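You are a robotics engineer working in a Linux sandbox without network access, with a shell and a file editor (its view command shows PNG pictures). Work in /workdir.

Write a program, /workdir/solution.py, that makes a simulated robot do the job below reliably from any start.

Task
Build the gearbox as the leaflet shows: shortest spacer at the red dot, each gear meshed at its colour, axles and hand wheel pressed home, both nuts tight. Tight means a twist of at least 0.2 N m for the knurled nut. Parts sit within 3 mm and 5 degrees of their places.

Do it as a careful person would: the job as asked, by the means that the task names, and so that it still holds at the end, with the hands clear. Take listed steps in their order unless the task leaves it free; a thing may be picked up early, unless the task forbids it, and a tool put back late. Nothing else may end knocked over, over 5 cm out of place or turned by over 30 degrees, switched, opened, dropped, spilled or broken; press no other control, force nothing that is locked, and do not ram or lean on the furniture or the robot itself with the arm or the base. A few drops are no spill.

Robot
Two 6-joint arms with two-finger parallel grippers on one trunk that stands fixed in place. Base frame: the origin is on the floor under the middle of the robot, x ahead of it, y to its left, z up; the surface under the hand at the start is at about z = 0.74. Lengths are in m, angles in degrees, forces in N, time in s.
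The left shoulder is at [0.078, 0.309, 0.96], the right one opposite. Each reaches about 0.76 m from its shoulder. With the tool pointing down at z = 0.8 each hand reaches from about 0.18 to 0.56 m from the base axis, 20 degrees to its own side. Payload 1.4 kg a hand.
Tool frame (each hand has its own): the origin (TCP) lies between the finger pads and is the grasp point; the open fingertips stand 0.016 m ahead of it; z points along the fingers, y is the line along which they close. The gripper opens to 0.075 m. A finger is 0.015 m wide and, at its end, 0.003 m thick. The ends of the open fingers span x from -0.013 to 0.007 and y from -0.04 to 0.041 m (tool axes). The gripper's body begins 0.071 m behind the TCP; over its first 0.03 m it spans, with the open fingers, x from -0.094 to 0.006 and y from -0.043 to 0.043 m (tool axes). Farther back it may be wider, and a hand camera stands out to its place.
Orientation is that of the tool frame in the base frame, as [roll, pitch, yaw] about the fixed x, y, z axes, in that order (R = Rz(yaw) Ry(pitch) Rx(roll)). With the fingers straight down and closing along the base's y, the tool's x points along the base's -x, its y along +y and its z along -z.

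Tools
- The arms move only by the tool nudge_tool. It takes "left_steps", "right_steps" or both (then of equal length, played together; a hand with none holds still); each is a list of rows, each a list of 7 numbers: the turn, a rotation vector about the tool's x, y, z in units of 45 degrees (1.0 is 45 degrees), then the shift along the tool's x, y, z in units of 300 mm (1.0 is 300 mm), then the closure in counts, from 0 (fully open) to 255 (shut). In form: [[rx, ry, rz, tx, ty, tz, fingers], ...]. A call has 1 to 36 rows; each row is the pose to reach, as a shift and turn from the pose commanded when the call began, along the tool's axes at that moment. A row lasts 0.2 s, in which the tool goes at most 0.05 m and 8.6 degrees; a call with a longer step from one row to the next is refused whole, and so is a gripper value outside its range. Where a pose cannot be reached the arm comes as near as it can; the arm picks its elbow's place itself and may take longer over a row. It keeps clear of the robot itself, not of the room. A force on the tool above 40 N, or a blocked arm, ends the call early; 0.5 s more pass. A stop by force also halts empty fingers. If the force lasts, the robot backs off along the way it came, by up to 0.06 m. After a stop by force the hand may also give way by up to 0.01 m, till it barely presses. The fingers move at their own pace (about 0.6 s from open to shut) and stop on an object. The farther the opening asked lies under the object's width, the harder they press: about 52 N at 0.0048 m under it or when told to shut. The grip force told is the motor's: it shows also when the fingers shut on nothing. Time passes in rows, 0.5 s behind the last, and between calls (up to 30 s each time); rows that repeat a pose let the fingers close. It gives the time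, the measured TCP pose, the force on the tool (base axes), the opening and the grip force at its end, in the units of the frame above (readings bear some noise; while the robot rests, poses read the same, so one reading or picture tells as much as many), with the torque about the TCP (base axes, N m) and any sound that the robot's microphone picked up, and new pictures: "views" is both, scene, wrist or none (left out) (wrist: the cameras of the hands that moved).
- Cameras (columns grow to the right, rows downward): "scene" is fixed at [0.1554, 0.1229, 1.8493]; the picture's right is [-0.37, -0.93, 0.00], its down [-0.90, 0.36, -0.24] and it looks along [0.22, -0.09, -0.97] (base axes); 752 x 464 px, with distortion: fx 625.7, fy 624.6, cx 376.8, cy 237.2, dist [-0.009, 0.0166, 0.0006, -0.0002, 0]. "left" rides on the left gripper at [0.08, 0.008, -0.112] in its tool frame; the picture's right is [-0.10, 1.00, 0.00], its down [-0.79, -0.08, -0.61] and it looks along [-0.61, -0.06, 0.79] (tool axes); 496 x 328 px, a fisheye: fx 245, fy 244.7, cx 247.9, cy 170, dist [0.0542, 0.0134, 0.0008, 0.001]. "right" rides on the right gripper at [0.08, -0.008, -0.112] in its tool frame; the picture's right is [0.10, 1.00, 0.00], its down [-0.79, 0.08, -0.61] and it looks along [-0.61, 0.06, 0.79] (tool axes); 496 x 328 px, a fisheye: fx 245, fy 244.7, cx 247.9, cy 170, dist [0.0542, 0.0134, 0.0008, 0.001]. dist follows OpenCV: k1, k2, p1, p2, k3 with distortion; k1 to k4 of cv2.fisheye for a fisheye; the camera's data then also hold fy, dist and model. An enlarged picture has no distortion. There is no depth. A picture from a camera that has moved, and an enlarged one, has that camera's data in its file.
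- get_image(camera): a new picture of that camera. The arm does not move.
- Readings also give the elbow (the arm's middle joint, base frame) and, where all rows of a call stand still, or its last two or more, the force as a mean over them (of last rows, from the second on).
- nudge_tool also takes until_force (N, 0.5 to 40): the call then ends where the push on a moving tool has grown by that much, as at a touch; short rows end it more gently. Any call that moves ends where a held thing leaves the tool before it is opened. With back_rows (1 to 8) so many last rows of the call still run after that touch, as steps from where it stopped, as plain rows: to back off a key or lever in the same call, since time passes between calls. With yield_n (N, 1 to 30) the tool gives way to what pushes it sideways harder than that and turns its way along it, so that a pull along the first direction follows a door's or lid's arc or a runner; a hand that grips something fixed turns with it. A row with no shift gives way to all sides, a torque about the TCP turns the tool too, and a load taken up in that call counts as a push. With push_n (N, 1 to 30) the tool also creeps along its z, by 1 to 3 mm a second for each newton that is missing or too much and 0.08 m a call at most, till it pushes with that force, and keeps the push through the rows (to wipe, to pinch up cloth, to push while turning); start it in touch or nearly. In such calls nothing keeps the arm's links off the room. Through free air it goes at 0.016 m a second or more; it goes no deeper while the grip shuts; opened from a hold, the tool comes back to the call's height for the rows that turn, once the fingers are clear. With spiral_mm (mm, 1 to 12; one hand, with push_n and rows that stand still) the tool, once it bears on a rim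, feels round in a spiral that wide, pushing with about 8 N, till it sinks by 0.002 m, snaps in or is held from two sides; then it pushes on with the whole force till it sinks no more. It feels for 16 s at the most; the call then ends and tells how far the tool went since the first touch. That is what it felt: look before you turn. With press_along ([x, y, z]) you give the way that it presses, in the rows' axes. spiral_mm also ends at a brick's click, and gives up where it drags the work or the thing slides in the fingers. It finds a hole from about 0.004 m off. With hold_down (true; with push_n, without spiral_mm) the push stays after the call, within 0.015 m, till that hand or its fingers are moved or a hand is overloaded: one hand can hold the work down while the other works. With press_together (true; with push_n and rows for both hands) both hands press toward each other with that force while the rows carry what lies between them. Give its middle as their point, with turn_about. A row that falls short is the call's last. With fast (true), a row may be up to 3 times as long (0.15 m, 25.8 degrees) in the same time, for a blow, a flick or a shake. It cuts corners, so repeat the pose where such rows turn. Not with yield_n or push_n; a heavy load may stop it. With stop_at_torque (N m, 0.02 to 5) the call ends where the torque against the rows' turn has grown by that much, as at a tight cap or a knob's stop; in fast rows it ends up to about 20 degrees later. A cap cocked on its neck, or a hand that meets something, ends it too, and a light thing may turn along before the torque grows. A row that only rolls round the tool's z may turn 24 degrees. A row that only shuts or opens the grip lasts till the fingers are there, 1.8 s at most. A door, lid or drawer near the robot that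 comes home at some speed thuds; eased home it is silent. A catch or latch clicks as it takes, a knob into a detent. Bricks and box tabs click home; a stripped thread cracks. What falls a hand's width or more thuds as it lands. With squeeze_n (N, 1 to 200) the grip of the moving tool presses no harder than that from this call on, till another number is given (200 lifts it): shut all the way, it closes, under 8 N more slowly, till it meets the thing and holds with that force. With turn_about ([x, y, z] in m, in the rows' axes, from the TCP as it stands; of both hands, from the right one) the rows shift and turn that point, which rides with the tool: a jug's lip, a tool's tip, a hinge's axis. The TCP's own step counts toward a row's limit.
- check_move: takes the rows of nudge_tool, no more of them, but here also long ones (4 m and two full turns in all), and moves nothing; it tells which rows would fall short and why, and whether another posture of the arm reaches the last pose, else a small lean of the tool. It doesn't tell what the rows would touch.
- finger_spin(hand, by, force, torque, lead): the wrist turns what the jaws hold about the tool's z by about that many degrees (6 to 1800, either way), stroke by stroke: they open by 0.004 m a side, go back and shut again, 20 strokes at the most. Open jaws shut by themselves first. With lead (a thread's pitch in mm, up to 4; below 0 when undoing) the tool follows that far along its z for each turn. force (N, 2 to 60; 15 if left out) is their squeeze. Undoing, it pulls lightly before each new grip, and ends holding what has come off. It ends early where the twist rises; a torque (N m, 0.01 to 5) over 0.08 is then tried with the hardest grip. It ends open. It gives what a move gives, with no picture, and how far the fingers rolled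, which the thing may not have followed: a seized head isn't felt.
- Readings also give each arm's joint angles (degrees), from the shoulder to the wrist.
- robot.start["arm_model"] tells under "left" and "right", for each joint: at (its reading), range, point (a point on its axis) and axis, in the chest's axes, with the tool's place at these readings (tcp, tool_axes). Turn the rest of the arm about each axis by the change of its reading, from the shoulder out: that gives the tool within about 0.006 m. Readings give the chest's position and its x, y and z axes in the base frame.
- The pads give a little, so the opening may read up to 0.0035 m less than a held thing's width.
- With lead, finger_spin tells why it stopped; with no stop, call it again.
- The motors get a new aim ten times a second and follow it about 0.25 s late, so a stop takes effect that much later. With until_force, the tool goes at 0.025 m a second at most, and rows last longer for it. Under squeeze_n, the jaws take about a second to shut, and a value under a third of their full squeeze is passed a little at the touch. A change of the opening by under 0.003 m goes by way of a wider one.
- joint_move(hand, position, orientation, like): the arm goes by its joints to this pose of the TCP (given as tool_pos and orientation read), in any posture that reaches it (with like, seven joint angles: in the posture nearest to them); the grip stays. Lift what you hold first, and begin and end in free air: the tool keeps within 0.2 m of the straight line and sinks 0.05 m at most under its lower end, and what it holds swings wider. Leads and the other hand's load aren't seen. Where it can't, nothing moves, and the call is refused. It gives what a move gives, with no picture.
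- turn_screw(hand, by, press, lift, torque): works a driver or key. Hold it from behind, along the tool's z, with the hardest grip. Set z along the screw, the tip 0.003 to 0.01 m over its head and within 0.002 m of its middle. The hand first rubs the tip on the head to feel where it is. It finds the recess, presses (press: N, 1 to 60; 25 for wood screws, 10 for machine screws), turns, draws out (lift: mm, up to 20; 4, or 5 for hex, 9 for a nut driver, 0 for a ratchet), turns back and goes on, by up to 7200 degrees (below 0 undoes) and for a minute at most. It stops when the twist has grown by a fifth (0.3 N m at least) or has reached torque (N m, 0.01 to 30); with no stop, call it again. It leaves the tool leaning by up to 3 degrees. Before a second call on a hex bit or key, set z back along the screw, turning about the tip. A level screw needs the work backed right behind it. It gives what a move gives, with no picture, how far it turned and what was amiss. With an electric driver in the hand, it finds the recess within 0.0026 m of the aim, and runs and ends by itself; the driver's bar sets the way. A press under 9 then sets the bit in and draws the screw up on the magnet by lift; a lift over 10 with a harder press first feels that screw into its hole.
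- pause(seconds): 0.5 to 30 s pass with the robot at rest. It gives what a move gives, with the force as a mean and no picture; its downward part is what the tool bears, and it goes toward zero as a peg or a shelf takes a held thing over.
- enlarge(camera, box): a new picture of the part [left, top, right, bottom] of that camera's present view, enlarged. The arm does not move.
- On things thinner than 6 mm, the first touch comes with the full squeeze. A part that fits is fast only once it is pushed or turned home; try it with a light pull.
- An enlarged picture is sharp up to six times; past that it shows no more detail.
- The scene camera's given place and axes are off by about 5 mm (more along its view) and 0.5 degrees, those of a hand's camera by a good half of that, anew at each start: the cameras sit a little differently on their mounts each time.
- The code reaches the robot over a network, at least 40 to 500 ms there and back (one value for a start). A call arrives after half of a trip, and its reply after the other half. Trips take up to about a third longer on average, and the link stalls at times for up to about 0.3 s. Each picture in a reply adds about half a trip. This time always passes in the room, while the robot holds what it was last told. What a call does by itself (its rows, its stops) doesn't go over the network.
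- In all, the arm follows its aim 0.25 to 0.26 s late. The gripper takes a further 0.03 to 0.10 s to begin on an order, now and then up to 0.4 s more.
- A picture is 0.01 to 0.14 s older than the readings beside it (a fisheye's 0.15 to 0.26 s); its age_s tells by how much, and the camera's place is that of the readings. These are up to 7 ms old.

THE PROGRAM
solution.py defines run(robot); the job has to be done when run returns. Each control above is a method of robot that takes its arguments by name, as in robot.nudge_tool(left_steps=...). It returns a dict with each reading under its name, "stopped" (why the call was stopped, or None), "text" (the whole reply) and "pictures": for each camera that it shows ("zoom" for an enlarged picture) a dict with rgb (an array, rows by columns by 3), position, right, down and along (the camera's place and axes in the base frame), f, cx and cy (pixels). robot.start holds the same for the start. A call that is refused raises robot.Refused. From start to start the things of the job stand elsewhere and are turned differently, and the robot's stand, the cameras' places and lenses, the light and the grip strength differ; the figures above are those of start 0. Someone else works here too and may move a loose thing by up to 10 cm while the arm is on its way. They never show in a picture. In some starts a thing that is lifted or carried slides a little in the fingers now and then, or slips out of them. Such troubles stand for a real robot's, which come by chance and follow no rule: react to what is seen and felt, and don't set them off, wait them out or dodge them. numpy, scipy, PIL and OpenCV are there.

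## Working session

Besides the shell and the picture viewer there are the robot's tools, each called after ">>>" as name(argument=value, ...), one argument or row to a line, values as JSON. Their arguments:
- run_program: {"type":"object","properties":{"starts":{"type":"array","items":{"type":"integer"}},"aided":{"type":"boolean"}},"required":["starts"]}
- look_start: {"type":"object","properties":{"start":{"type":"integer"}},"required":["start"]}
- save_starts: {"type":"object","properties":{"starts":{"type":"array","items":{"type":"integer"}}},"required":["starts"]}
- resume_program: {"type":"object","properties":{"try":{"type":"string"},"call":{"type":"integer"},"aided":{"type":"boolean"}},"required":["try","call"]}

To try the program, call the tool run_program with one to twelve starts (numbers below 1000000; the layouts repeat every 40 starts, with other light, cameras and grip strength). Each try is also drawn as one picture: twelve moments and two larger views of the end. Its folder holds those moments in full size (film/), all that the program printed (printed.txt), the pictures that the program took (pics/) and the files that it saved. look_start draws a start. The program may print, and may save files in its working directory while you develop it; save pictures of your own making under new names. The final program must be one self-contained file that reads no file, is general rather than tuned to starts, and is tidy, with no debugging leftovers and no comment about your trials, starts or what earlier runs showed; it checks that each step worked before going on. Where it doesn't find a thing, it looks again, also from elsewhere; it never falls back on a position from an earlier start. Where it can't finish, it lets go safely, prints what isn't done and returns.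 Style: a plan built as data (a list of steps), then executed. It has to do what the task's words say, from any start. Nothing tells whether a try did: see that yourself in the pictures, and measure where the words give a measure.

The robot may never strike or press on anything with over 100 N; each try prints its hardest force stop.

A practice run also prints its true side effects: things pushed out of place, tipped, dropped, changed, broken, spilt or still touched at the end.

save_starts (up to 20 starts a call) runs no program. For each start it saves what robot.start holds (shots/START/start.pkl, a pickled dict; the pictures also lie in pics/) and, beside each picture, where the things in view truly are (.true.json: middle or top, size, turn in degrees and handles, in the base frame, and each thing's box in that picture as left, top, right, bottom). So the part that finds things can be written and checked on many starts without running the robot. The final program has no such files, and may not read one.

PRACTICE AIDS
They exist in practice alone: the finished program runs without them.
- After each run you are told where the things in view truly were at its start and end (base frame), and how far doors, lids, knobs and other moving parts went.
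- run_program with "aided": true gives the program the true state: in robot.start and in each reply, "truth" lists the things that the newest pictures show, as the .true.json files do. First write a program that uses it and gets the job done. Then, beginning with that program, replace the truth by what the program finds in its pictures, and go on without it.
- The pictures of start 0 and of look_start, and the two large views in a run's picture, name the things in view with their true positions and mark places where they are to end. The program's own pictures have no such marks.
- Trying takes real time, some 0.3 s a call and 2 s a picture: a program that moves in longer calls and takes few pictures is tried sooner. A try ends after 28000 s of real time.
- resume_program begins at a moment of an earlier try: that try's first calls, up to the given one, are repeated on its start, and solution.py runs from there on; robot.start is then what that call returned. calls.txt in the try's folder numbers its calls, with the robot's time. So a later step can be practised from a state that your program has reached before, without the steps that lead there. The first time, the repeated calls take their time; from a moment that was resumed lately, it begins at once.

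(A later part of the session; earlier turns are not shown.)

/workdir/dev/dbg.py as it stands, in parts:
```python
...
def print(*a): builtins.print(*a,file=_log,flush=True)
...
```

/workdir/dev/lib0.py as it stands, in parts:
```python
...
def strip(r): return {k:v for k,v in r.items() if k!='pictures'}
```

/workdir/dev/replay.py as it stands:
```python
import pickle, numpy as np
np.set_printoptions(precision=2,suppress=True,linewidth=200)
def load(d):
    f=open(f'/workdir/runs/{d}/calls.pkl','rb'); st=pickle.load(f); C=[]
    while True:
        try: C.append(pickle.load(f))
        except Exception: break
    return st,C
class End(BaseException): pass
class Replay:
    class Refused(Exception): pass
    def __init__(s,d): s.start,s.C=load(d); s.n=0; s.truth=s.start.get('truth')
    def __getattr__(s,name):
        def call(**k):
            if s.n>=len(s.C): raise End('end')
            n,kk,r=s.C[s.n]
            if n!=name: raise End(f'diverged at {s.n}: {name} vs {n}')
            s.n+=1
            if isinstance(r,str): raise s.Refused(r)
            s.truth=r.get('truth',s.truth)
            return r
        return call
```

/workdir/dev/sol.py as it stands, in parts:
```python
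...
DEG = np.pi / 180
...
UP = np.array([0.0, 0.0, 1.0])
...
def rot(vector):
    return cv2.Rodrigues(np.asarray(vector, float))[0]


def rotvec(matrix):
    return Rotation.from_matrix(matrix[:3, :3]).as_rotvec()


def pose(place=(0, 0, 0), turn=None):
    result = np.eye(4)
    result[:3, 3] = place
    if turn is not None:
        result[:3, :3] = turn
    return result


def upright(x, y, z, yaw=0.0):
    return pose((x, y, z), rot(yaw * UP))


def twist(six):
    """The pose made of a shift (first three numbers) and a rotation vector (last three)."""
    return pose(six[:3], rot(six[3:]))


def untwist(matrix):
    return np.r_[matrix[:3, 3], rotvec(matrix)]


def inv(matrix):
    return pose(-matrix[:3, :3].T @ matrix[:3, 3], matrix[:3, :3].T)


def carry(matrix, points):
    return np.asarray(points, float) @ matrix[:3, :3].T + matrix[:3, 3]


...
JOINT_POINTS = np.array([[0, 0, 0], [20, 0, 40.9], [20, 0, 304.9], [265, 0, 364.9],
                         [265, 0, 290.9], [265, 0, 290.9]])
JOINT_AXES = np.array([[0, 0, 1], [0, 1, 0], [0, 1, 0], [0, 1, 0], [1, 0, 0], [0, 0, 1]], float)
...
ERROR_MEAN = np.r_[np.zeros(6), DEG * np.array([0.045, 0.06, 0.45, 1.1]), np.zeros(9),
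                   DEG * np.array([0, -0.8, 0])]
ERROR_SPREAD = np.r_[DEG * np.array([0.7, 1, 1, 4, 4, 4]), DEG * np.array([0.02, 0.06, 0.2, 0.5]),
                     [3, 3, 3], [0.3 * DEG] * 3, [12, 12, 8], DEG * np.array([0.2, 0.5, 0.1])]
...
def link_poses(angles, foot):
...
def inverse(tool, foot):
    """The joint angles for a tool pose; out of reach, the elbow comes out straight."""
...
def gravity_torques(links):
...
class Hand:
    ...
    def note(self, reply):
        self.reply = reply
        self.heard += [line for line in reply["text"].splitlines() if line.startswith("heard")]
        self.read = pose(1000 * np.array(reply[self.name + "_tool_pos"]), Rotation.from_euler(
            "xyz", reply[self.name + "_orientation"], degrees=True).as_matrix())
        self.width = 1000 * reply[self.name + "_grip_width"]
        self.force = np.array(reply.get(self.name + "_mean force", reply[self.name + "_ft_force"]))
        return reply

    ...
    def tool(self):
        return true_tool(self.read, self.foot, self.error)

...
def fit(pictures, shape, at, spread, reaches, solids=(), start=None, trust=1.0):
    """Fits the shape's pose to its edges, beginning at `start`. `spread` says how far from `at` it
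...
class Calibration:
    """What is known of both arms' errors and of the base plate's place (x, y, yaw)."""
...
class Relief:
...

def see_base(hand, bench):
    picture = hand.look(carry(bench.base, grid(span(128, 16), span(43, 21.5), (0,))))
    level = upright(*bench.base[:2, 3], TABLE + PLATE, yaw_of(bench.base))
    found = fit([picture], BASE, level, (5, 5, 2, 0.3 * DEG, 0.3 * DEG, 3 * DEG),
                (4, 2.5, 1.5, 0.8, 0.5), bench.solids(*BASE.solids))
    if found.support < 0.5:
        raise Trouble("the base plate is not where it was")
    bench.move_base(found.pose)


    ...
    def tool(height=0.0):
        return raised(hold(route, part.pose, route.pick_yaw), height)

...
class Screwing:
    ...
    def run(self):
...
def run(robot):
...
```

```bash
cd /workdir; for s in 2 6; do echo "=== $s"; grep "== step 17" -A200 runs/026_start$s/log.txt | grep -vE "see_grip.* 0\.[0-5]|go \[24" | cut -c1-110; done
```

```text
=== 2
== step 17 call 685 t 1425.2 real 3019 hand wheel
 c686 pick hand wheel [357.0 -315.0] right cost 0.8 lean 20 yaws 340 70 drop 0 high 0
   v147 see_loose hand wheel 0.85 [2.0 0.8 -0.6] [-0.0 0.0 -0.0]
   v148 see_loose hand wheel 0.78 [0.4 0.3 -0.4] [-0.1 -0.1 -0.0]
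  width 42.1
   v150 base 0.93 [0.3 2.6 -0.8] [-0.1 0.0 1.2]
  c697 go [14.0] off [0.1 -0.1 18.1] F [0.1 -0.8 1.1] 
  c698 go [3.0] off [1.8 0.1 8.7] F [1.4 1.3 7.8] 
  c700 go [14.0] off [-1.4 0.2 16.4] F [0.7 1.2 0.4] 
  c701 go [3.0] off [-0.1 -0.0 8.7] F [1.1 2.0 8.5] 
  c703 go [14.0] off [-1.0 0.2 17.8] F [-0.8 -0.3 0.8] 
  c704 go [3.0] off [-0.6 1.0 8.8] F [-1.7 -1.7 3.6] 
   v152 base 1.00 [0.9 -0.7 0.5] [-0.0 -0.0 -0.2]
  c710 go [14.0] off [-1.6 -1.2 15.9] F [1.7 1.2 0.9] 
  c711 go [3.0] off [0.5 -0.4 7.7] F [0.8 1.4 5.1] 
  c713 go [14.0] off [-2.8 -1.3 13.7] F [2.1 3.1 0.0] 
  c714 go [3.0] off [0.3 -0.8 7.9] F [-0.4 0.6 4.3] 
  c716 go [14.0] off [-1.4 -0.6 15.3] F [1.2 2.0 0.5] 
  c717 go [3.0] off [-0.7 -0.5 7.9] F [-1.3 -0.9 2.4] 
   v154 base 0.96 [0.2 -0.1 0.3] [-0.0 -0.0 -0.0]
  c723 go [14.0] off [0.9 1.4 17.4] F [-3.1 -2.4 1.0] 
  c724 go [3.0] off [3.2 1.5 7.6] F [1.6 2.2 5.2] 
  c726 go [14.0] off [1.2 2.3 15.9] F [1.7 1.9 1.0] 
  c727 go [3.0] off [1.2 1.7 7.6] F [1.7 1.7 8.0] 
  c729 go [14.0] off [-2.1 -0.3 15.1] F [1.5 1.8 0.7] 
  c730 go [3.0] off [-0.9 0.7 8.0] F [1.0 3.4 6.1] 
   v156 base 0.96 [-0.0 0.4 0.3] [0.0 -0.1 0.1]
  c736 go [14.0] off [-1.5 -1.8 17.0] F [0.2 1.1 1.1] 
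  c737 go [3.0] off [0.1 -1.1 7.7] F [2.0 2.4 7.4] 
  c739 go [14.0] off [-2.6 -1.3 15.2] F [1.7 2.0 0.8] 
  c740 go [3.0] off [-1.7 -0.8 7.7] F [0.0 -0.5 5.4] 
  c742 go [14.0] off [1.0 -1.1 16.5] F [-3.4 -3.1 -1.4] 
  c743 go [3.0] off [2.0 -1.3 7.8] F [-1.3 -1.8 4.9] 
   v158 base 0.93 [0.0 -0.3 0.4] [0.1 -0.4 -0.1]
  c749 go [14.0] off [-1.7 1.8 17.3] F [0.4 1.0 1.5] 
  c750 go [3.0] off [-0.0 2.1 7.7] F [0.4 1.4 5.9] 
  c752 go [14.0] off [-1.1 -3.1 16.1] F [0.9 2.5 0.3] 
  c753 go [3.0] off [1.5 -1.9 7.9] F [-0.1 0.3 3.8] 
  c755 go [14.0] off [-2.4 1.2 13.7] F [3.2 2.2 1.2] 
  c756 go [3.0] off [-0.7 2.0 7.7] F [1.4 1.4 5.9] 
Looking again, since the hand wheel does not go on.
   v160 base 0.96 [-1.0 -1.4 -0.2] [-0.2 0.4 0.2]
  c795 go [14.0] off [-0.2 -0.5 17.5] F [-0.6 -1.0 1.1] 
  c796 go [3.0] off [1.4 0.5 8.1] F [2.2 2.5 7.5] 
  c798 go [14.0] off [-1.4 0.5 16.2] F [2.0 1.7 -0.4] 
  c799 go [3.0] off [1.2 -0.0 8.2] F [0.8 1.1 3.8] 
  c801 go [14.0] off [-1.6 0.3 14.1] F [2.8 2.7 -0.9] 
  c802 go [3.0] off [-0.1 -0.8 8.1] F [1.7 3.0 7.4] 
   v162 base 0.96 [0.7 0.0 0.5] [0.0 -0.0 -0.0]
  c808 go [14.0] off [0.1 -0.4 17.4] F [-0.7 0.6 0.7] 
  c809 go [3.0] off [-0.2 0.1 7.6] F [1.4 0.6 6.1] 
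  c810 go [-8.0] off [0.1 1.0 5.0] F [-2.2 -3.1 13.7] 
  c811 go [-11.0] off [0.6 1.9 3.9] F [-1.6 -2.4 20.6] 
  c812 go [-14.0] off [1.2 2.0 3.6] F [-2.5 -4.4 21.6] 
  c813 go [-17.0] off [1.7 2.4 2.7] F [-3.7 -4.3 25.9] 
  c814 go [-20.0] off [2.8 2.7 -5.6] F [-0.8 -1.3 17.7]  heard: snap
  c815 go [-23.0] off [2.5 3.2 -6.0] F [-3.6 -4.8 19.4] 
  c816 go [-4.5] off [1.3 1.8 -2.1] F [-3.0 -4.1 -0.9] 
   v163 base 1.00 [0.3 -0.0 0.3] [0.0 -0.1 -0.0]
   v164 see_seated hand wheel 0.71 [0.3 0.6 -0.5] [-0.2 0.2 -0.0]
 RESULT T[372, 96, 834, 850, 0, -5.0] base T[400, 42, 740, 844, 0, 117.0]
The gearbox is built.
END 824 3522
=== 6
== step 17 call 653 t 1347.7 real 2857 hand wheel
 c653 pick hand wheel [450.0 -233.5] left cost 2.1 lean 50 yaws 310 40 drop 0 high 0
   v165 see_loose hand wheel 0.87 [1.1 1.2 -1.1] [0.3 0.2 0.0]
   v166 see_loose hand wheel 0.75 [2.2 1.4 -0.1] [-0.3 -0.1 0.0]
  width 42.3
   v174 base 0.97 [-0.1 1.2 -0.4] [0.1 -0.0 0.4]
  c666 go [14.0] off [-0.9 -0.9 14.2] F [-0.3 0.5 1.6] 
  c667 go [3.0] off [3.1 3.3 9.6] F [-1.7 -1.0 7.6] 
  c669 go [14.0] off [-0.8 0.7 15.3] F [0.5 0.2 2.2] 
  c670 go [3.0] off [2.5 2.7 9.4] F [-2.6 0.4 7.7] 
  c672 go [14.0] off [-0.5 0.7 15.3] F [-1.0 -1.2 0.1] 
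  c673 go [3.0] off [2.6 2.5 9.3] F [-2.6 -0.5 6.3] 
   v176 see_grip hand wheel 0.60 [-0.0 -0.1 -0.3] [-1.6 1.7 -0.0]
   v182 base 0.95 [-0.2 0.0 -0.9] [0.1 0.1 -0.1]
  c679 go [14.0] off [-0.1 0.4 14.6] F [0.1 0.1 1.9] 
  c680 go [3.0] off [3.2 2.3 9.7] F [-1.1 -0.1 7.8] 
  c682 go [14.0] off [-0.6 0.4 14.4] F [-0.8 0.0 0.6] 
  c683 go [3.0] off [3.3 2.1 9.5] F [-3.4 -0.9 8.4] 
  c685 go [14.0] off [0.4 -0.1 14.4] F [-0.1 0.3 0.8] 
  c686 go [3.0] off [2.9 1.5 9.5] F [-1.8 -0.9 7.9] 
   v190 base 0.95 [0.5 -0.0 -0.6] [0.1 0.0 0.0]
  c692 go [14.0] off [0.2 -1.0 13.8] F [0.5 1.4 0.5] 
  c693 go [3.0] off [3.8 2.5 9.5] F [-2.0 -0.5 8.7] 
  c695 go [14.0] off [0.1 0.7 15.3] F [-0.1 0.2 0.8] 
  c696 go [3.0] off [3.2 2.0 9.4] F [-0.7 0.1 6.3] 
  c698 go [14.0] off [0.5 0.5 15.2] F [0.0 0.1 1.3] 
  c699 go [3.0] off [2.4 2.2 9.4] F [-2.1 -0.5 7.0] 
   v198 base 0.85 [-0.7 -1.9 0.1] [0.1 -0.0 -0.3]
  c705 go [14.0] off [-0.1 -0.5 14.4] F [-0.1 1.1 0.9] 
  c706 go [3.0] off [-0.4 0.8 4.8] F [0.4 -0.3 0.8] 
  c707 go [-8.0] off [0.4 2.0 -1.9] F [-5.0 -2.6 12.0]  heard: snap
  c708 go [-11.0] off [0.6 2.7 -2.6] F [-9.9 -3.3 15.7] 
  c709 go [-1.1] off [0.9 2.0 -0.2] F [0.1 -0.8 -1.0] 
   v199 base 0.96 [0.0 -0.2 -0.2] [0.1 0.1 -0.0]
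   v200 see_seated hand wheel 0.66 [0.2 -0.3 0.1] [0.1 -0.0 -0.0]
 RESULT None base T[467, 167, 740, 844, 0, 89.0]
The gearbox is built.
END 716 3090
```

```bash
cd /workdir; for s in 1 3 5 8 9 10; do echo "=== $s"; grep "== step 17" -A200 runs/026_start$s/log.txt | grep -E " go |pick|see_grip.* 0\.[6-9]" | grep -v "go \[24" | cut -c1-100; done
```

```text
=== 1
 c796 pick hand wheel [228.5 -404.0] right cost 0.9 lean 20 yaws 290 70 drop 0 high 0
   v166 see_grip hand wheel 0.77 [-0.1 -0.0 -0.3] [0.1 -0.2 -0.0]
  c808 go [14.0] off [-1.0 2.7 17.0] F [0.9 0.1 1.2] 
  c809 go [3.0] off [1.4 1.2 8.3] F [2.4 2.5 7.8] 
  c811 go [14.0] off [-1.3 0.8 13.9] F [1.5 2.8 1.1] 
  c812 go [3.0] off [0.4 0.1 8.2] F [1.2 2.1 8.3] 
  c814 go [14.0] off [-1.1 0.2 14.6] F [2.4 3.0 0.2] 
  c815 go [3.0] off [0.9 -0.4 8.3] F [0.2 0.7 7.0] 
   v168 see_grip hand wheel 0.79 [0.0 0.1 -0.1] [0.1 0.2 -0.0]
  c821 go [14.0] off [-1.7 -0.1 16.5] F [-0.4 -0.2 -0.5] 
  c822 go [3.0] off [0.6 0.6 7.8] F [2.4 2.2 5.8] 
  c824 go [14.0] off [-0.8 0.4 16.5] F [0.7 0.6 0.8] 
  c825 go [3.0] off [0.1 -0.0 7.5] F [2.7 3.2 6.7] 
  c826 go [-8.0] off [0.2 0.2 4.8] F [-1.4 0.2 16.5] 
  c827 go [-11.0] off [0.8 -0.4 4.2] F [-2.4 -3.2 17.8] 
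  c828 go [-14.0] off [1.4 -0.4 3.6] F [-3.1 -3.3 21.5] 
  c829 go [-17.0] off [1.8 -0.6 2.9] F [-4.7 -3.9 25.6] 
  c830 go [-20.0] off [3.5 0.1 1.3] F [-5.1 -5.1 24.1] 
  c831 go [-23.0] off [3.1 0.1 -3.4] F [1.3 1.7 9.2]  heard: snap
  c832 go [-26.0] off [3.1 0.6 -3.9] F [0.2 -0.6 12.5] 
  c833 go [-2.4] off [-1.2 0.6 6.2] F [-0.5 -0.1 -9.5] 
=== 3
 c828 pick hand wheel [409.5 -334.5] right cost 1.2 lean 30 yaws 350 40 drop 0 high 0
   v224 see_grip hand wheel 0.80 [0.9 0.9 -0.1] [0.0 -0.1 0.0]
  c839 go [14.0] off [-1.5 0.6 14.6] F [0.9 0.8 1.1] 
  c840 go [3.0] off [3.3 -0.1 7.3] F [-4.0 -2.4 3.7] 
  c841 go [-8.0] off [2.7 0.7 -2.2] F [1.4 0.8 8.1]  heard: snap
  c842 go [-11.0] off [3.0 0.4 -3.2] F [-4.9 -3.6 7.4] 
  c843 go [-1.7] off [1.8 -0.2 0.5] F [-4.6 -2.5 -0.7] 
=== 5
 c760 pick hand wheel [349.0 -199.0] left cost 1.2 lean 30 yaws 300 340 drop 0 high 0
   v173 see_grip hand wheel 0.81 [1.0 -0.4 1.0] [0.1 -0.3 -0.0]
  c772 go [14.0] off [-1.9 -0.1 14.6] F [0.5 -0.2 1.1] 
  c773 go [3.0] off [1.8 0.2 7.3] F [-3.6 1.1 4.6] 
  c774 go [-8.0] off [1.8 0.9 -2.2] F [1.7 -1.4 8.8]  heard: snap
  c775 go [-11.0] off [1.8 1.1 -3.6] F [-0.4 0.1 13.3] 
  c776 go [-2.1] off [1.1 1.7 -0.9] F [-4.4 1.5 -0.4] 
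=== 8
 c709 pick hand wheel [339.5 -317.0] right cost 0.6 lean 0 yaws 320 310 drop 0 high 0
   v170 see_grip hand wheel 0.85 [-0.2 0.3 -0.2] [-0.0 0.1 -0.0]
  c721 go [14.0] off [-1.3 0.6 14.1] F [2.3 1.2 0.2] 
  c722 go [3.0] off [0.1 -1.3 2.7] F [-0.7 -0.5 0.7] 
  c723 go [-8.0] off [-0.1 -0.1 -3.8] F [-0.9 -2.4 7.8]  heard: snap
  c724 go [-11.0] off [-0.3 0.6 -4.3] F [2.4 0.1 12.9] 
  c725 go [-2.8] off [-0.2 0.2 -2.7] F [-2.9 -4.6 -0.4] 
=== 9
 c776 pick hand wheel [318.5 -204.0] left cost 1.2 lean 30 yaws 320 320 drop 0 high 0
   v169 see_grip hand wheel 0.77 [0.4 -0.4 0.6] [-0.0 -0.0 -0.0]
  c787 go [14.0] off [-1.2 0.2 16.0] F [1.3 0.7 0.6] 
  c788 go [3.0] off [2.2 -0.3 7.5] F [0.2 1.1 4.1] 
  c789 go [-8.0] off [2.7 -0.5 -2.7] F [0.2 0.2 8.0]  heard: snap
  c790 go [-11.0] off [3.1 -0.9 -3.3] F [-0.4 2.0 12.5] 
  c791 go [-1.8] off [1.1 -0.5 -1.5] F [-1.5 1.1 0.4] 
=== 10
 c694 pick hand wheel [356.5 -427.5] right cost 0.2 lean 0 yaws 340 310 drop 0 high 0
 c727 pick hand wheel [304.0 -381.0] right cost 0.3 lean 0 yaws 310 310 drop 0 high 0
   v165 see_grip hand wheel 0.87 [0.3 -0.2 -0.0] [-0.1 -0.0 -0.0]
  c738 go [14.0] off [-0.9 0.4 12.8] F [2.4 1.9 -0.7] 
  c739 go [3.0] off [-0.6 0.4 7.7] F [3.2 0.2 8.6] 
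  c741 go [14.0] off [1.2 -0.2 14.6] F [-0.4 -0.8 0.7] 
  c742 go [3.0] off [0.6 0.3 7.8] F [3.2 1.1 8.5] 
  c744 go [14.0] off [-0.6 -1.0 12.9] F [2.5 1.1 0.0] 
  c745 go [3.0] off [-0.5 0.3 7.6] F [2.8 0.8 8.9] 
   v167 see_grip hand wheel 0.87 [0.0 -0.0 -0.1] [0.0 0.0 -0.0]
  c751 go [14.0] off [0.3 -2.5 14.5] F [-3.1 -2.7 -0.4] 
  c752 go [3.0] off [0.8 -1.3 6.9] F [4.8 1.0 8.9] 
  c753 go [-8.0] off [0.3 -0.7 4.8] F [3.0 -1.9 20.2] 
  c754 go [-11.0] off [0.2 -0.5 4.1] F [0.7 -4.1 21.7] 
  c755 go [-14.0] off [-0.8 0.6 2.9] F [3.2 -5.7 24.5] 
  c756 go [-17.0] off [-2.1 1.0 1.3] F [2.8 -4.9 27.9] 
  c757 go [-20.0] off [-2.6 1.4 -0.8] F [2.8 -5.8 29.2] 
  c758 go [-23.0] off [-3.3 1.7 -3.0] F [3.0 -6.0 30.0] 
  c759 go [-26.0] off [-3.5 2.0 -3.5] F [3.4 -6.4 33.0] 
  c760 go [-2.0] off [0.0 1.2 5.9] F [-2.3 -4.3 9.2] 
```

```bash
cd /workdir; cat > /tmp/y.py <<'E'
import sys,re; sys.path.insert(0,'/workdir/dev')
from replay import load
for s in sys.argv[1:]:
    st,C=load(s); o=sum(1 for _ in open(f'/workdir/runs/{s}/calls.txt'))-len(C)
    L=open(f'/workdir/runs/{s}/log.txt').read().split('hand wheel',1)[1]
    print(s,[t['name'] for t in st['truth'] if 'wheel' in t['name'] or 'orange' in t['name']])
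    for m in list(re.finditer(r'c(\d+) go \[(3\.0|-\d+\.\d)\] off (.*)',L))[-9:]+[None]:
        r=C[int(m[1])-1-o][2] if m else C[-1][2]
        T=[(t['name'][:6],round(1000*t['foot_top_z'][0]),t['tilt'],t['yaw'],[round(1000*v) for v in t['centre'][:2]]) for t in r.get('truth',[]) if 'wheel' in t['name'] or 'orange' in t['name']]
        if len(T)>1 or not m: print('  ',m and m[3][:45],T)
E
python3 /tmp/y.py 024_start0 026_start{1,2,3,4,5,6,8,9,10}
```

```text
024_start0 ['orange gearbox gear', 'hand wheel']
   None [('orange', 810, 0, -45.0, [363, 68]), ('hand w', 834, 0, 30.0, [363, 68])]
026_start1 ['orange gearbox gear']
   None [('orange', 810, 0, -34.0, [397, 87])]
026_start2 ['orange gearbox gear']
   [-0.1 -0.8 8.1] F [1.7 3.0 7.4]  [('orange', 809, 1, 119.0, [373, 98]), ('hand w', 844, 0, -5.0, [372, 95])]
   [-0.2 0.1 7.6] F [1.4 0.6 6.1]  [('orange', 809, 1, 119.0, [373, 98]), ('hand w', 844, 0, -5.0, [372, 95])]
   [0.1 1.0 5.0] F [-2.2 -3.1 13.7]  [('orange', 808, 2, 119.0, [373, 98]), ('hand w', 843, 1, -5.0, [372, 96])]
   [0.6 1.9 3.9] F [-1.6 -2.4 20.6]  [('orange', 808, 3, 119.0, [373, 98]), ('hand w', 843, 1, -5.0, [372, 96])]
   [1.2 2.0 3.6] F [-2.5 -4.4 21.6]  [('orange', 807, 4, 119.0, [373, 98]), ('hand w', 843, 2, -5.0, [372, 97])]
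   [1.7 2.4 2.7] F [-3.7 -4.3 25.9]  [('orange', 807, 4, 119.0, [373, 98]), ('hand w', 842, 2, -5.0, [372, 98])]
   [2.8 2.7 -5.6] F [-0.8 -1.3 17.7]  heard: sna [('orange', 810, 0, 119.0, [373, 98]), ('hand w', 833, 1, -5.0, [373, 98])]
   [2.5 3.2 -6.0] F [-3.6 -4.8 19.4]  [('orange', 810, 0, 119.0, [373, 98]), ('hand w', 833, 1, -5.0, [373, 98])]
   [1.3 1.8 -2.1] F [-3.0 -4.1 -0.9]  [('orange', 810, 0, 119.0, [372, 96]), ('hand w', 834, 0, -5.0, [372, 96])]
   None [('orange', 810, 0, 119.0, [372, 96]), ('hand w', 834, 0, -5.0, [372, 96])]
026_start3 ['orange gearbox gear']
   None [('orange', 810, 0, 64.0, [544, -17])]
026_start4 ['orange gearbox gear']
   None [('orange', 810, 0, 143.0, [492, 45])]
026_start5 ['orange gearbox gear']
   None [('orange', 810, 0, -47.0, [583, 153])]
026_start6 ['orange gearbox gear']
   None [('orange', 810, 0, -57.0, [470, 228])]
026_start8 ['orange gearbox gear']
   None [('orange', 810, 0, -53.0, [338, 111])]
026_start9 ['orange gearbox gear']
   None [('orange', 810, 0, -107.0, [507, 45]), ('hand w', 834, 0, 14.0, [507, 45])]
026_start10 ['orange gearbox gear']
   None [('orange', 810, 0, -157.0, [406, 6])]
```

```bash
cd /workdir; cat > dev/tp.py <<'E'
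# taps of one step with truth: tp.py RUN step names...
import sys,re; sys.path.insert(0,'/workdir/dev')
from replay import load
s,i=sys.argv[1],int(sys.argv[2])
st,C=load(s); o=sum(1 for _ in open(f'/workdir/runs/{s}/calls.txt'))-len(C)
L=open(f'/workdir/runs/{s}/log.txt').read().split(f'== step {i} ')[1].split('== step')[0].split('\n'); last=None; n=0; grip=[]
for l in L:
    m=re.match(r'\s+c(\d+) go \[(-?[\d.]+)\] off (.*)',l)
    if 'see_grip' in l: grip.append(l); continue
    if grip: print(max(grip,key=lambda l:re.search(r' (\d\.\d\d) ',l)[1]),len(grip)); grip=[]
    if m:
        if last and abs(float(last[2])-float(m[2])-11)<.01:
            T=[(round(1000*t['foot_top_z'][0]),t['tilt'],*[round(1000*v) for v in t['centre'][:2]]) for t in C[int(m[1])-1-o][2].get('truth',[]) if any(a in t['name'] for a in sys.argv[3:])]
            print('  c'+m[1],last[3].split(' F')[0],'->',m[3].strip(),*T); n+=1
            if n>=7: break
        last=m
    elif 'see_loose' not in l and 'stroke' not in l: print(l[:110])
E
python3 dev/tp.py 026_start2 8 "red gear"; python3 dev/tp.py 026_start10 8 "red gear";python3 dev/tp.py 026_start10 9 "blue gear"; python3 dev/tp.py 026_start1 14 bridge;  python3 dev/tp.py 026_start3 15 nut
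```

```text
call 302 t 546.0 real 1028 red gear
 c303 pick red gear [356.5 -232.5] right cost 0.5 lean 0 yaws 15 120 drop 0 high 0
  width 25.5
   v62 see_grip red gear 0.80 [0.3 -0.4 -0.4] [-0.1 -0.3 24.7] 1
   v63 base 0.99 [-0.3 2.0 0.2] [-0.2 -0.0 0.4]
   v64 see_rod_top axle 0.92 [-0.0 0.1 -0.0] [0.1 -0.5 0.0]
  c316 [-1.2 0.7 64.6] -> [0.2 -1.7 58.5] F [2.5 2.4 8.3] (833, 1, 428, -12)
  c319 [-0.8 0.3 64.9] -> [0.0 -1.0 58.4] F [-0.3 1.0 7.7] (833, 1, 428, -12)
  c322 [0.2 0.2 64.7] -> [0.3 -1.2 58.5] F [1.6 3.6 8.8] (833, 1, 428, -12)
   v65 see_grip red gear 0.82 [-0.0 -0.0 0.0] [0.0 0.0 0.0] 1
   v66 base 1.00 [-0.7 0.6 0.1] [-0.2 0.1 -0.0]
   v67 see_rod_top axle 0.91 [0.7 -1.0 -0.0] [0.3 0.5 -0.0]
  c330 [-0.1 1.7 63.6] -> [-0.2 0.9 58.5] F [0.3 1.8 8.0] (833, 1, 428, -12)
  c333 [1.5 0.8 65.5] -> [1.2 -0.1 58.6] F [-1.4 0.8 6.9] (833, 1, 429, -11)
  c336 [-2.2 0.4 63.1] -> [-0.6 -0.9 58.6] F [2.4 3.7 9.3] (833, 1, 428, -13)
   v68 see_grip red gear 0.79 [-0.0 -0.1 0.1] [-0.0 -0.1 -26.0] 1
   v69 base 0.99 [0.8 -0.7 0.5] [-0.2 -0.0 -0.1]
   v70 see_rod_top axle 0.80 [0.2 -0.8 -0.0] [0.2 0.9 -0.0]
  c344 [1.6 1.2 65.4] -> [1.1 0.4 58.9] F [2.2 3.0 8.3] (833, 1, 430, -11)
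call 283 t 591.2 real 1042 red gear
 c284 pick red gear [321.5 -287.5] right cost 1.2 lean 20 yaws 15 110 drop 0 high 0
  width 25.6
   v66 see_grip red gear 0.76 [-0.1 0.3 -0.5] [2.2 1.0 -0.3] 3
   v67 base 1.00 [-1.5 2.1 0.7] [-0.1 0.0 0.2]
   v68 see_rod_top axle 0.88 [-0.1 0.1 -0.0] [0.2 -0.2 0.0]
  c297 [-0.8 -1.0 65.1] -> [1.8 0.1 58.8] F [1.8 1.4 10.2] (833, 1, 336, 109)
  c300 [-1.1 -0.5 64.2] -> [0.2 -0.2 58.9] F [2.1 2.4 10.1] (833, 1, 335, 108)
  c303 [-0.3 1.1 66.1] -> [0.2 1.1 58.9] F [0.8 0.7 9.7] (833, 1, 335, 108)
   v71 see_grip red gear 0.77 [-0.3 0.8 0.1] [2.7 1.0 -0.3] 3
   v72 base 1.00 [0.0 -0.3 0.6] [-0.1 -0.0 -0.1]
   v73 see_rod_top axle 0.87 [-0.6 0.5 -0.0] [-0.6 0.9 -0.0]
  c311 [-1.2 -0.7 65.6] -> [-0.4 -0.6 59.2] F [2.3 2.2 10.0] (833, 1, 336, 109)
  c314 [-1.9 0.8 64.9] -> [-1.2 0.6 58.7] F [0.3 0.5 10.0] (833, 1, 335, 108)
  c317 [-0.3 -0.9 64.0] -> [0.8 -1.6 58.9] F [-2.5 -1.6 8.7] (833, 1, 337, 109)
   v76 see_grip red gear 0.75 [-0.3 0.9 0.0] [2.8 1.0 -0.5] 7
   v81 base 1.00 [0.5 -0.1 0.4] [-0.1 0.0 -0.1]
   v82 see_rod_top axle 0.88 [-0.5 0.5 -0.0] [-0.7 1.0 -0.0]
  c325 [-2.2 -2.3 64.8] -> [-1.3 -1.4 54.5] F [-0.2 0.1 0.6] (828, 0, 338, 107)
call 335 t 698.6 real 1260 blue gear
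 c335 pick blue gear [446.0 -427.5] right cost 1.0 lean 15 yaws 345 110 drop 0 high 0
  width 25.6
   v87 see_grip blue gear 0.84 [0.2 -0.2 0.3] [-0.1 -0.3 -27.0] 1
   v88 base 1.00 [-1.4 1.8 0.9] [0.1 0.0 0.2]
   v89 see_rod_top axle 0.97 [0.1 -0.4 0.0] [0.0 -0.1 -0.0]
  c350 [-1.0 0.9 52.9] -> [0.6 0.5 46.7] F [2.6 2.0 10.1] (834, 1, 358, 75)
  c353 [-1.1 0.0 52.2] -> [0.3 -0.4 46.4] F [-2.8 -1.6 8.7] (834, 1, 359, 75)
  c356 [-1.6 0.4 50.7] -> [0.3 -0.1 46.5] F [0.8 1.6 9.5] (834, 0, 359, 74)
   v90 see_grip blue gear 0.80 [-0.0 0.0 -0.0] [0.0 0.0 26.0] 1
   v91 base 1.00 [-0.3 0.2 0.8] [0.0 -0.1 0.0]
   v92 see_rod_top axle 1.00 [-0.2 0.1 0.0] [-0.5 1.1 -0.0]
  c364 [-1.0 -1.0 53.2] -> [-1.2 -0.9 46.7] F [2.0 3.1 9.4] (834, 0, 360, 74)
  c367 [-1.8 0.3 52.9] -> [-0.7 0.8 46.4] F [2.6 1.4 10.5] (833, 0, 360, 74)
  c370 [0.4 -2.0 51.8] -> [1.7 -1.8 46.2] F [-0.4 0.6 10.6] (834, 0, 362, 76)
   v93 see_grip blue gear 0.82 [-0.0 -0.0 0.0] [-0.1 0.0 0.3] 1
   v94 base 1.00 [0.8 -1.0 0.4] [-0.1 -0.0 -0.1]
   v95 see_rod_top axle 1.00 [-0.2 0.3 0.0] [-0.5 1.0 -0.0]
  c378 [2.5 0.6 52.9] -> [1.8 1.1 47.0] F [0.6 0.6 9.9] (834, 0, 361, 77)
call 444 t 959.8 real 1702 bridge
 c446 pick bridge [276.0 325.0] left cost 0.7 lean 0 yaws 90 298 drop 0 high 0
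  width 33.0
   v114 see_grip bridge 0.97 [-0.1 -0.1 0.5] [-0.2 0.0 -0.1] 1
   v115 base 0.95 [2.6 -0.3 0.5] [0.1 0.1 -0.6]
   v116 see_rod_top STUD 0.00 [0.0 0.0 0.0] [0.0 0.0 0.0]
   v117 see_rod_top STUD 0.76 [0.5 -0.1 0.0] [-0.1 -0.0 0.0]
  c460 [-0.5 -0.6 24.6][0.3 0.0 -0.3] -> [-1.5 0.2 18.1][0.0 -0.1 -0.0] F [4.9 -4.9 8.3] (843, 0, 428, 37)
  c463 [0.6 -0.2 25.6][-0.1 0.0 -0.0] -> [-1.7 -0.3 16.7][0.0 -0.3 -0.0] F [3.7 -3.5 6.4] (839, 2, 428, 37)
  c466 [0.1 -0.3 25.0][-0.1 -0.1 -0.1] -> [-1.3 0.3 16.6][0.2 -0.4 -0.0] F [3.7 -3.9 5.4] (837, 2, 428, 37)
   v118 see_grip bridge 0.96 [-0.0 0.0 0.1] [1.3 1.0 -0.2] 1
   v119 base 0.95 [-0.8 -1.1 0.2] [0.1 0.1 -0.1]
   v120 see_rod_top STUD 0.00 [0.0 0.0 0.0] [0.0 0.0 0.0]
   v121 see_rod_top STUD 0.77 [0.6 -0.1 -0.0] [-0.1 -0.0 0.0]
  c475 [1.2 1.1 24.3][0.1 -0.1 0.2] -> [1.2 0.5 18.2][-0.3 -0.0 0.2] F [4.0 -4.0 10.8] (844, 1, 431, 36)
  c478 [0.8 -1.1 24.1][-0.2 -0.1 -0.0] -> [-2.0 -1.1 17.1][-0.2 -0.6 -0.0] F [2.0 -2.1 6.9] (839, 2, 427, 36)
  c481 [-0.2 -1.0 24.1][-0.2 -0.2 0.1] -> [-1.7 -0.3 16.2][-0.3 -0.7 -0.0] F [0.8 0.1 5.3] (838, 2, 428, 37)
   v122 see_grip bridge 0.96 [0.0 0.1 0.2] [0.8 0.5 -0.1] 1
   v123 base 0.98 [0.2 -1.0 0.7] [-0.1 0.1 -0.1]
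   v124 see_rod_top STUD 0.00 [0.0 0.0 0.0] [0.0 0.0 0.0]
   v125 see_rod_top STUD 0.72 [0.5 -0.0 -0.0] [-0.1 -0.0 0.0]
  c490 [-0.1 -1.8 23.3][0.2 -0.2 0.1] -> [0.5 -1.1 18.1][-0.0 -0.1 0.1] F [2.3 -2.3 10.4] (844, 1, 429, 33)
call 516 t 1000.1 real 1789 nut
 c516 pick nut [478.0 -198.5] left cost 2.3 lean 50 yaws 310 340 drop 0 high 0
  width 24.1
   v136 see_grip nut 0.65 [0.1 0.0 0.5] [-0.2 -0.3 0.0] 7
   v143 base 1.00 [-0.7 -0.9 0.2] [-0.0 -0.0 -0.2]
   v144 see_rod_top STUD 0.52 [0.2 0.1 0.0] [-0.0 -0.1 0.0]
  c531 [-1.1 0.6 17.8] -> [1.5 1.3 11.7] F [-6.5 2.6 10.2] (844, 1, 549, 151)
  c534 [-0.3 -0.7 17.9] -> [4.0 -0.4 12.6] F [-0.8 0.2 3.9] (844, 1, 550, 149)
  c537 [-1.0 -0.2 16.8] -> [-0.2 -0.2 11.3] F [-6.5 3.2 9.4] (843, 0, 547, 150)
   v145 see_grip nut 0.60 [0.0 0.1 0.0] [0.1 -0.0 -0.0] 7
   v152 base 0.99 [0.2 -0.2 0.1] [-0.0 0.0 0.0]
   v153 see_rod_top STUD 0.51 [1.0 0.3 0.0] [-0.0 0.3 -0.0]
  c545 [-1.5 0.7 18.9] -> [-0.1 0.1 11.3] F [-5.8 2.0 10.6] (843, 0, 547, 150)
  c548 [0.6 -1.7 17.9] -> [5.7 -1.9 12.5] F [-0.9 0.6 4.3] (844, 1, 553, 147)
  c551 [0.2 -1.3 17.9] -> [5.8 -1.4 12.8] F [-1.9 1.1 3.9] (844, 1, 552, 147)
   v154 see_grip nut 0.63 [-0.0 0.0 0.0] [0.0 0.0 -0.0] 7
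   v161 base 0.99 [-0.1 0.2 0.6] [-0.0 0.0 -0.0]
   v162 see_rod_top STUD 0.50 [-0.2 -0.1 0.0] [0.1 -0.1 -0.0]
  c559 [1.0 -0.6 18.2] -> [6.7 -1.5 12.1] F [-1.7 1.0 4.6] (844, 1, 553, 147)
```

```bash
cd /workdir; cat dev/replay.py; cp dev/sol.py dev/sol026.py; cat > dev/gb.py <<'E'
import sys,pickle,time; sys.path.insert(0,'/workdir/dev')
import sol026 as sol
from sol026 import *
from replay import load,Replay
cv2.setNumThreads(1)
for run_ in sys.argv[1:]:
    out=[]; t0=time.time()
    def fit2(pictures,shape,at,spread,reaches,solids=(),*a,**k):
        f=fit(pictures,shape,at,spread,reaches,solids,*a,**k)
        if sys._getframe(1).f_code.co_name=='see_base': rec('see',pictures[0],fit(pictures,shape,f.pose,[9]*3+[.1]*3,(.8,.5),solids))
        return f
    def rec(kind,p,f):
        h=p.hand; T=[t for t in h.reply.get('truth',[]) if 'base' in t['name']]
        out.append(dict(kind=kind,hand=h.name,read=p.read,foot=h.foot,error=h.error.copy(),read_mount=h.read_mount,seen=inv(p.camera)@f.pose,info=f.information,sup=f.support,F=h.force,M=np.array(h.reply[h.name+'_moment']),T=T,t=h.reply['time'],F1=np.array(h.reply[h.name+'_ft_force'])))
    sol.fit=fit2
    if not hasattr(Calibration,'_sb'): Calibration._sb=Calibration.saw_base
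    def sb(s,p,f): rec('cal',p,f); s._sb(p,f)
    Calibration.saw_base=sb
    try: sol.run(Replay(run_))
    except Exception as e: print('ERR',repr(e)[:200])
    pickle.dump(out,open(f'/workdir/state/gb_{run_}.pkl','wb')); print(run_,len(out),time.time()-t0,flush=True)
E
export OMP_NUM_THREADS=1 OPENBLAS_NUM_THREADS=1; (python3 dev/gb.py 026_start10 026_start4 > /tmp/g1.txt 2>&1 &) ; timeout 560 python3 dev/gb.py 026_start2 026_start6; cat /tmp/g1.txt
```

```text
import pickle, numpy as np
np.set_printoptions(precision=2,suppress=True,linewidth=200)
def load(d):
    f=open(f'/workdir/runs/{d}/calls.pkl','rb'); st=pickle.load(f); C=[]
    while True:
        try: C.append(pickle.load(f))
        except Exception: break
    return st,C
class End(BaseException): pass
class Replay:
    class Refused(Exception): pass
    def __init__(s,d): s.start,s.C=load(d); s.n=0; s.truth=s.start.get('truth')
    def __getattr__(s,name):
        def call(**k):
            if s.n>=len(s.C): raise End('end')
            n,kk,r=s.C[s.n]
            if n!=name: raise End(f'diverged at {s.n}: {name} vs {n}')
            s.n+=1
            if isinstance(r,str): raise s.Refused(r)
            s.truth=r.get('truth',s.truth)
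            return r
        return call
Looking again, since the hand wheel does not go on.
The gearbox is built.
026_start2 75 97.52904963493347
The gearbox is built.
026_start6 70 82.09436178207397
Looking again, since the hand wheel is not where it was.
Looking again, since the hand wheel is not to be seen at its seat.
Looking again, since the hand wheel is not to be seen at its seat.
Looking again, since the hand wheel is not to be seen at its seat.
Stopped, since the hand wheel is not to be seen at its seat. Not done: hand wheel
026_start10 82 108.11065626144409
```

```bash
cd /workdir; export OMP_NUM_THREADS=1 OPENBLAS_NUM_THREADS=1; (python3 dev/gb.py 026_start{1,3,5,8,9,11,7,0} > /tmp/g2.txt 2>&1 &) ; cat > dev/em3.py <<'E'
import sys,pickle,glob; sys.path.insert(0,'/workdir/dev')
from sol026 import *
from scipy.optimize import least_squares
np.set_printoptions(precision=2,suppress=True,linewidth=200)
def prep(d):
    d['q']=inverse(d['read'],d['foot']); L=link_poses(d['q'],d['foot']); d['L']=L; d['g']=gravity_torques(L)
    ax=np.einsum('nij,nj->ni',L[:,:3,:3],JOINT_AXES); pt=np.array([carry(l,p) for l,p in zip(L,JOINT_POINTS)])
    d['tau']=(ax*(np.cross((d['read'][:3,3]-pt)/1000,d['F'])+d['M'])).sum(1)
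def cam(d,e,c):
    bent=d['q']+e[:6]+np.r_[0,e[6:10],0]*d['g']+c*d['tau']
    return pose(d['foot'])@twist(e[16:])@link_poses(bent,np.zeros(3))[-1]@inv(d['L'][-1])@d['read']
def res(D,x,c):
    R=[]
    for d in D:
        e=x[:22] if d['hand']=='left' else x[22:44]; tool=cam(d,e,c)
        B=upright(x[44],x[45],762,x[46]); t2=B@inv(d['seen'])@inv(d['read_mount']@twist(e[10:16]))
        b=rot(-d['q'][0]*UP)
        miss=untwist(inv(B)@tool@d['read_mount']@twist(e[10:16])@d['seen'])
        R.append((d['S']@miss,np.r_[b@(t2[:3,3]-tool[:3,3]),b@rotvec(t2@inv(tool))/DEG]))
    return np.array(R)
if __name__=='__main__':
  for f in sys.argv[1:]:
    D=pickle.load(open(f'/workdir/state/gb_{f}.pkl','rb')); T0=D[0]['T'][0]
    D=[d for d in D if d['sup']>.85 and d['t']<900 and d['T'][0]['centre']==T0['centre']]
    for d in D:
        prep(d); lever=np.eye(6); lever[:3,3:]=np.cross(np.eye(3),(inv(d['seen'])@inv(d['read_mount']))[:3,3]+100*UP)
        d['S']=np.linalg.inv(np.linalg.cholesky(2*np.linalg.inv(d['info']+1e-6*np.eye(6))+lever@np.diag([.2]*3+[.06*DEG]*3)**2@lever.T))
    eL=[d for d in D if d['hand']=='left'][-1]['error']; eR=[d for d in D if d['hand']=='right'][-1]['error']
    x0=np.r_[eL,eR,1000*T0['centre'][0],1000*T0['centre'][1],T0['yaw']*DEG]; sc=np.r_[ERROR_SPREAD,ERROR_SPREAD,10,10,.1]
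    print(f,len(D),'tau sd',np.std([d['tau'] for d in D],0))
    for free in (0,1):
        def fun(y): return np.r_[res(D,y[:47],y[47:]*free)[:,0].ravel(),(y[:44]-np.r_[ERROR_MEAN,ERROR_MEAN])/sc[:44],y[47:]/(3*DEG)]
        r=least_squares(fun,np.r_[x0,np.zeros(6)],x_scale=np.r_[sc,[.1*DEG]*6],loss='soft_l1',f_scale=2,max_nfev=12); R=res(D,r.x[:47],r.x[47:]*free); see=np.array([d['kind']=='see' for d in D])
        print('  cost %.0f'%r.cost,'c',r.x[47:]/DEG,'grav',r.x[6:10]/DEG,r.x[28:32]/DEG,'mad',1.48*np.median(abs(R[see,1]),0))
    R=res(D,np.r_[eL,eR,r.x[44:47]],np.zeros(6))
    for h in('left','right'): m=see&np.array([d['hand']==h for d in D]); print('  as used',h,R[m,1].mean(0),R[m,1].std(0))
E
python3 dev/em3.py 026_start10 026_start2 026_start6 026_start4
```

```text
026_start10 52 tau sd [0.26 0.43 0.86 0.66 0.11 0.1 ]
  cost 207 c [0. 0. 0. 0. 0. 0.] grav [0.05 0.13 0.35 1.17] [0.06 0.03 0.53 1.22] mad [0.27 0.72 0.19 0.13 0.16 0.09]
  cost 183 c [ 0.04  0.03 -0.07  0.06  0.34 -0.28] grav [0.05 0.1  0.32 1.29] [0.06 0.03 0.52 1.29] mad [0.37 0.84 0.17 0.15 0.15 0.09]
  as used left [-0.52  0.25 -0.3   0.04 -0.03  0.09] [0.18 0.67 0.34 0.17 0.13 0.08]
  as used right [-0.24 -0.49 -0.57 -0.04 -0.06 -0.01] [0.36 1.06 0.23 0.11 0.22 0.08]
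026_start2 56 tau sd [0.21 0.41 0.83 0.65 0.09 0.09]
  cost 300 c [0. 0. 0. 0. 0. 0.] grav [0.05 0.04 0.28 1.08] [0.05 0.07 0.4  0.68] mad [0.57 0.87 0.43 0.15 0.18 0.11]
  cost 299 c [ 0.   -0.   -0.01  0.    0.   -0.  ] grav [0.05 0.04 0.28 1.08] [0.05 0.07 0.4  0.68] mad [0.6  0.88 0.42 0.15 0.18 0.11]
  as used left [-2.63 -3.29 -0.28  0.08 -0.02  0.12] [0.54 0.72 0.51 0.21 0.13 0.1 ]
  as used right [-4.17 -0.42 -0.18  0.    0.01 -0.09] [0.45 0.88 0.3  0.15 0.23 0.07]
026_start6 57 tau sd [0.25 0.4  0.86 0.67 0.11 0.09]
  cost 268 c [0. 0. 0. 0. 0. 0.] grav [0.05 0.08 0.35 0.74] [ 0.03 -0.03  0.37  0.65] mad [0.22 0.79 0.38 0.06 0.11 0.1 ]
  cost 240 c [ 0.13  0.04 -0.07  0.04  0.15  0.18] grav [0.05 0.06 0.37 0.73] [ 0.04 -0.01  0.38  0.75] mad [0.3  0.73 0.34 0.06 0.11 0.07]
  as used left [ 0.09  0.46 -0.24 -0.04 -0.06  0.09] [0.41 0.71 0.47 0.11 0.16 0.1 ]
  as used right [-0.07 -0.99  0.25 -0.09 -0.1   0.07] [0.17 0.72 0.29 0.03 0.11 0.12]Traceback (most recent call last):
  File "/workdir/dev/em3.py", line 23, in <module>
    D=pickle.load(open(f'/workdir/state/gb_{f}.pkl','rb')); T0=D[0]['T'][0]
                  ~~~~^^^^^^^^^^^^^^^^^^^^^^^^^^^^^^^^^^^
FileNotFoundError: [Errno 2] No such file or directory: '/workdir/state/gb_026_start4.pkl'
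```

```bash
cd /workdir; export OMP_NUM_THREADS=1 OPENBLAS_NUM_THREADS=1; cat > dev/em4.py <<'E'
from em3 import *
from replay import load
def data(f):
    import os
    if os.path.exists(f'/workdir/state/gc_{f}.pkl'): return pickle.load(open(f'/workdir/state/gc_{f}.pkl','rb'))
    D=pickle.load(open(f'/workdir/state/gb_{f}.pkl','rb')); T0=D[0]['T'][0]; st,C=load(f)
    D=[d for d in D if d['sup']>.85 and d['t']<900 and d['T'][0]['centre']==T0['centre']]
    for d in D:
        prep(d); lever=np.eye(6); lever[:3,3:]=np.cross(np.eye(3),(inv(d['seen'])@inv(d['read_mount']))[:3,3]+100*UP)
        d['S']=np.linalg.inv(np.linalg.cholesky(2*np.linalg.inv(d['info']+1e-6*np.eye(6))+lever@np.diag([.2]*3+[.06*DEG]*3)**2@lever.T))
        h=d['hand']; k=[k for n,k,r in C if not isinstance(r,str) and r.get('time')==d['t'] and h+'_steps' in k]
        d['dir']=np.zeros(6); d['lagq']=np.zeros(6)
        if k:
            rows=[twist(np.r_[np.array(r[3:6])*300,np.array(r[:3])*45*DEG]) for r in k[0][h+'_steps']]
            a0=d['read']@inv(rows[-1]); Q=np.array([inverse(a0@r,d['foot']) for r in [np.eye(4)]+rows]); s=np.zeros(6)
            for dq in np.diff(Q,axis=0): s=np.clip(s+dq/(.5*DEG),-1,1)
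            d['dir']=s
    pickle.dump(D,open(f'/workdir/state/gc_{f}.pkl','wb')); return D
import em3
def solve(D,feat,n):
    T0=D[0]['T'][0]; eL=[d for d in D if d['hand']=='left'][-1]['error']; eR=[d for d in D if d['hand']=='right'][-1]['error']
    x0=np.r_[eL,eR,1000*T0['centre'][0],1000*T0['centre'][1],T0['yaw']*DEG]; sc=np.r_[ERROR_SPREAD,ERROR_SPREAD,10,10,.1]
    for d in D: d['tau0']=d.get('tau0',d['tau']); d['tau']=feat(d)
    def fun(y): return np.r_[res(D,y[:47],y[47:])[:,0].ravel(),(y[:44]-np.r_[ERROR_MEAN,ERROR_MEAN])/sc[:44],y[47:]/(3*DEG)]
    r=least_squares(fun,np.r_[x0,np.zeros(6)],x_scale=np.r_[sc,[.1*DEG]*6],loss='soft_l1',f_scale=2,max_nfev=10); R=res(D,r.x[:47],r.x[47:]); see=np.array([d['kind']=='see' for d in D])
    print('  %-6s cost %.0f'%(n,r.cost),'c',r.x[47:]/DEG,'mad',1.48*np.median(abs(R[see,1]),0),flush=True); return r,R
if __name__=='__main__':
  for f in sys.argv[1:]:
    D=data(f); print(f)
    solve(D,lambda d:0*d['dir'],'none'); solve(D,lambda d:d['dir'],'dir'); solve(D,lambda d:np.tanh(d['g']/.05),'gsign')
E
cd dev; python3 em4.py 026_start10 026_start6
```

```text
026_start10
  none   cost 207 c [0. 0. 0. 0. 0. 0.] mad [0.27 0.72 0.19 0.13 0.16 0.09]
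  dir    cost 155 c [-0.08 -0.02  0.01 -0.   -0.   -0.01] mad [0.31 0.57 0.2  0.12 0.14 0.09]
  gsign  cost 181 c [-0.   -0.    0.01  0.18  0.13  0.  ] mad [0.26 0.61 0.19 0.12 0.15 0.09]
026_start6
  none   cost 268 c [0. 0. 0. 0. 0. 0.] mad [0.22 0.78 0.38 0.07 0.12 0.1 ]
  dir    cost 244 c [-0.03 -0.03  0.01 -0.   -0.   -0.01] mad [0.25 0.85 0.33 0.06 0.14 0.11]
  gsign  cost 273 c [0.   0.   0.   0.06 0.   0.  ] mad [0.25 0.79 0.47 0.06 0.12 0.1 ]
```

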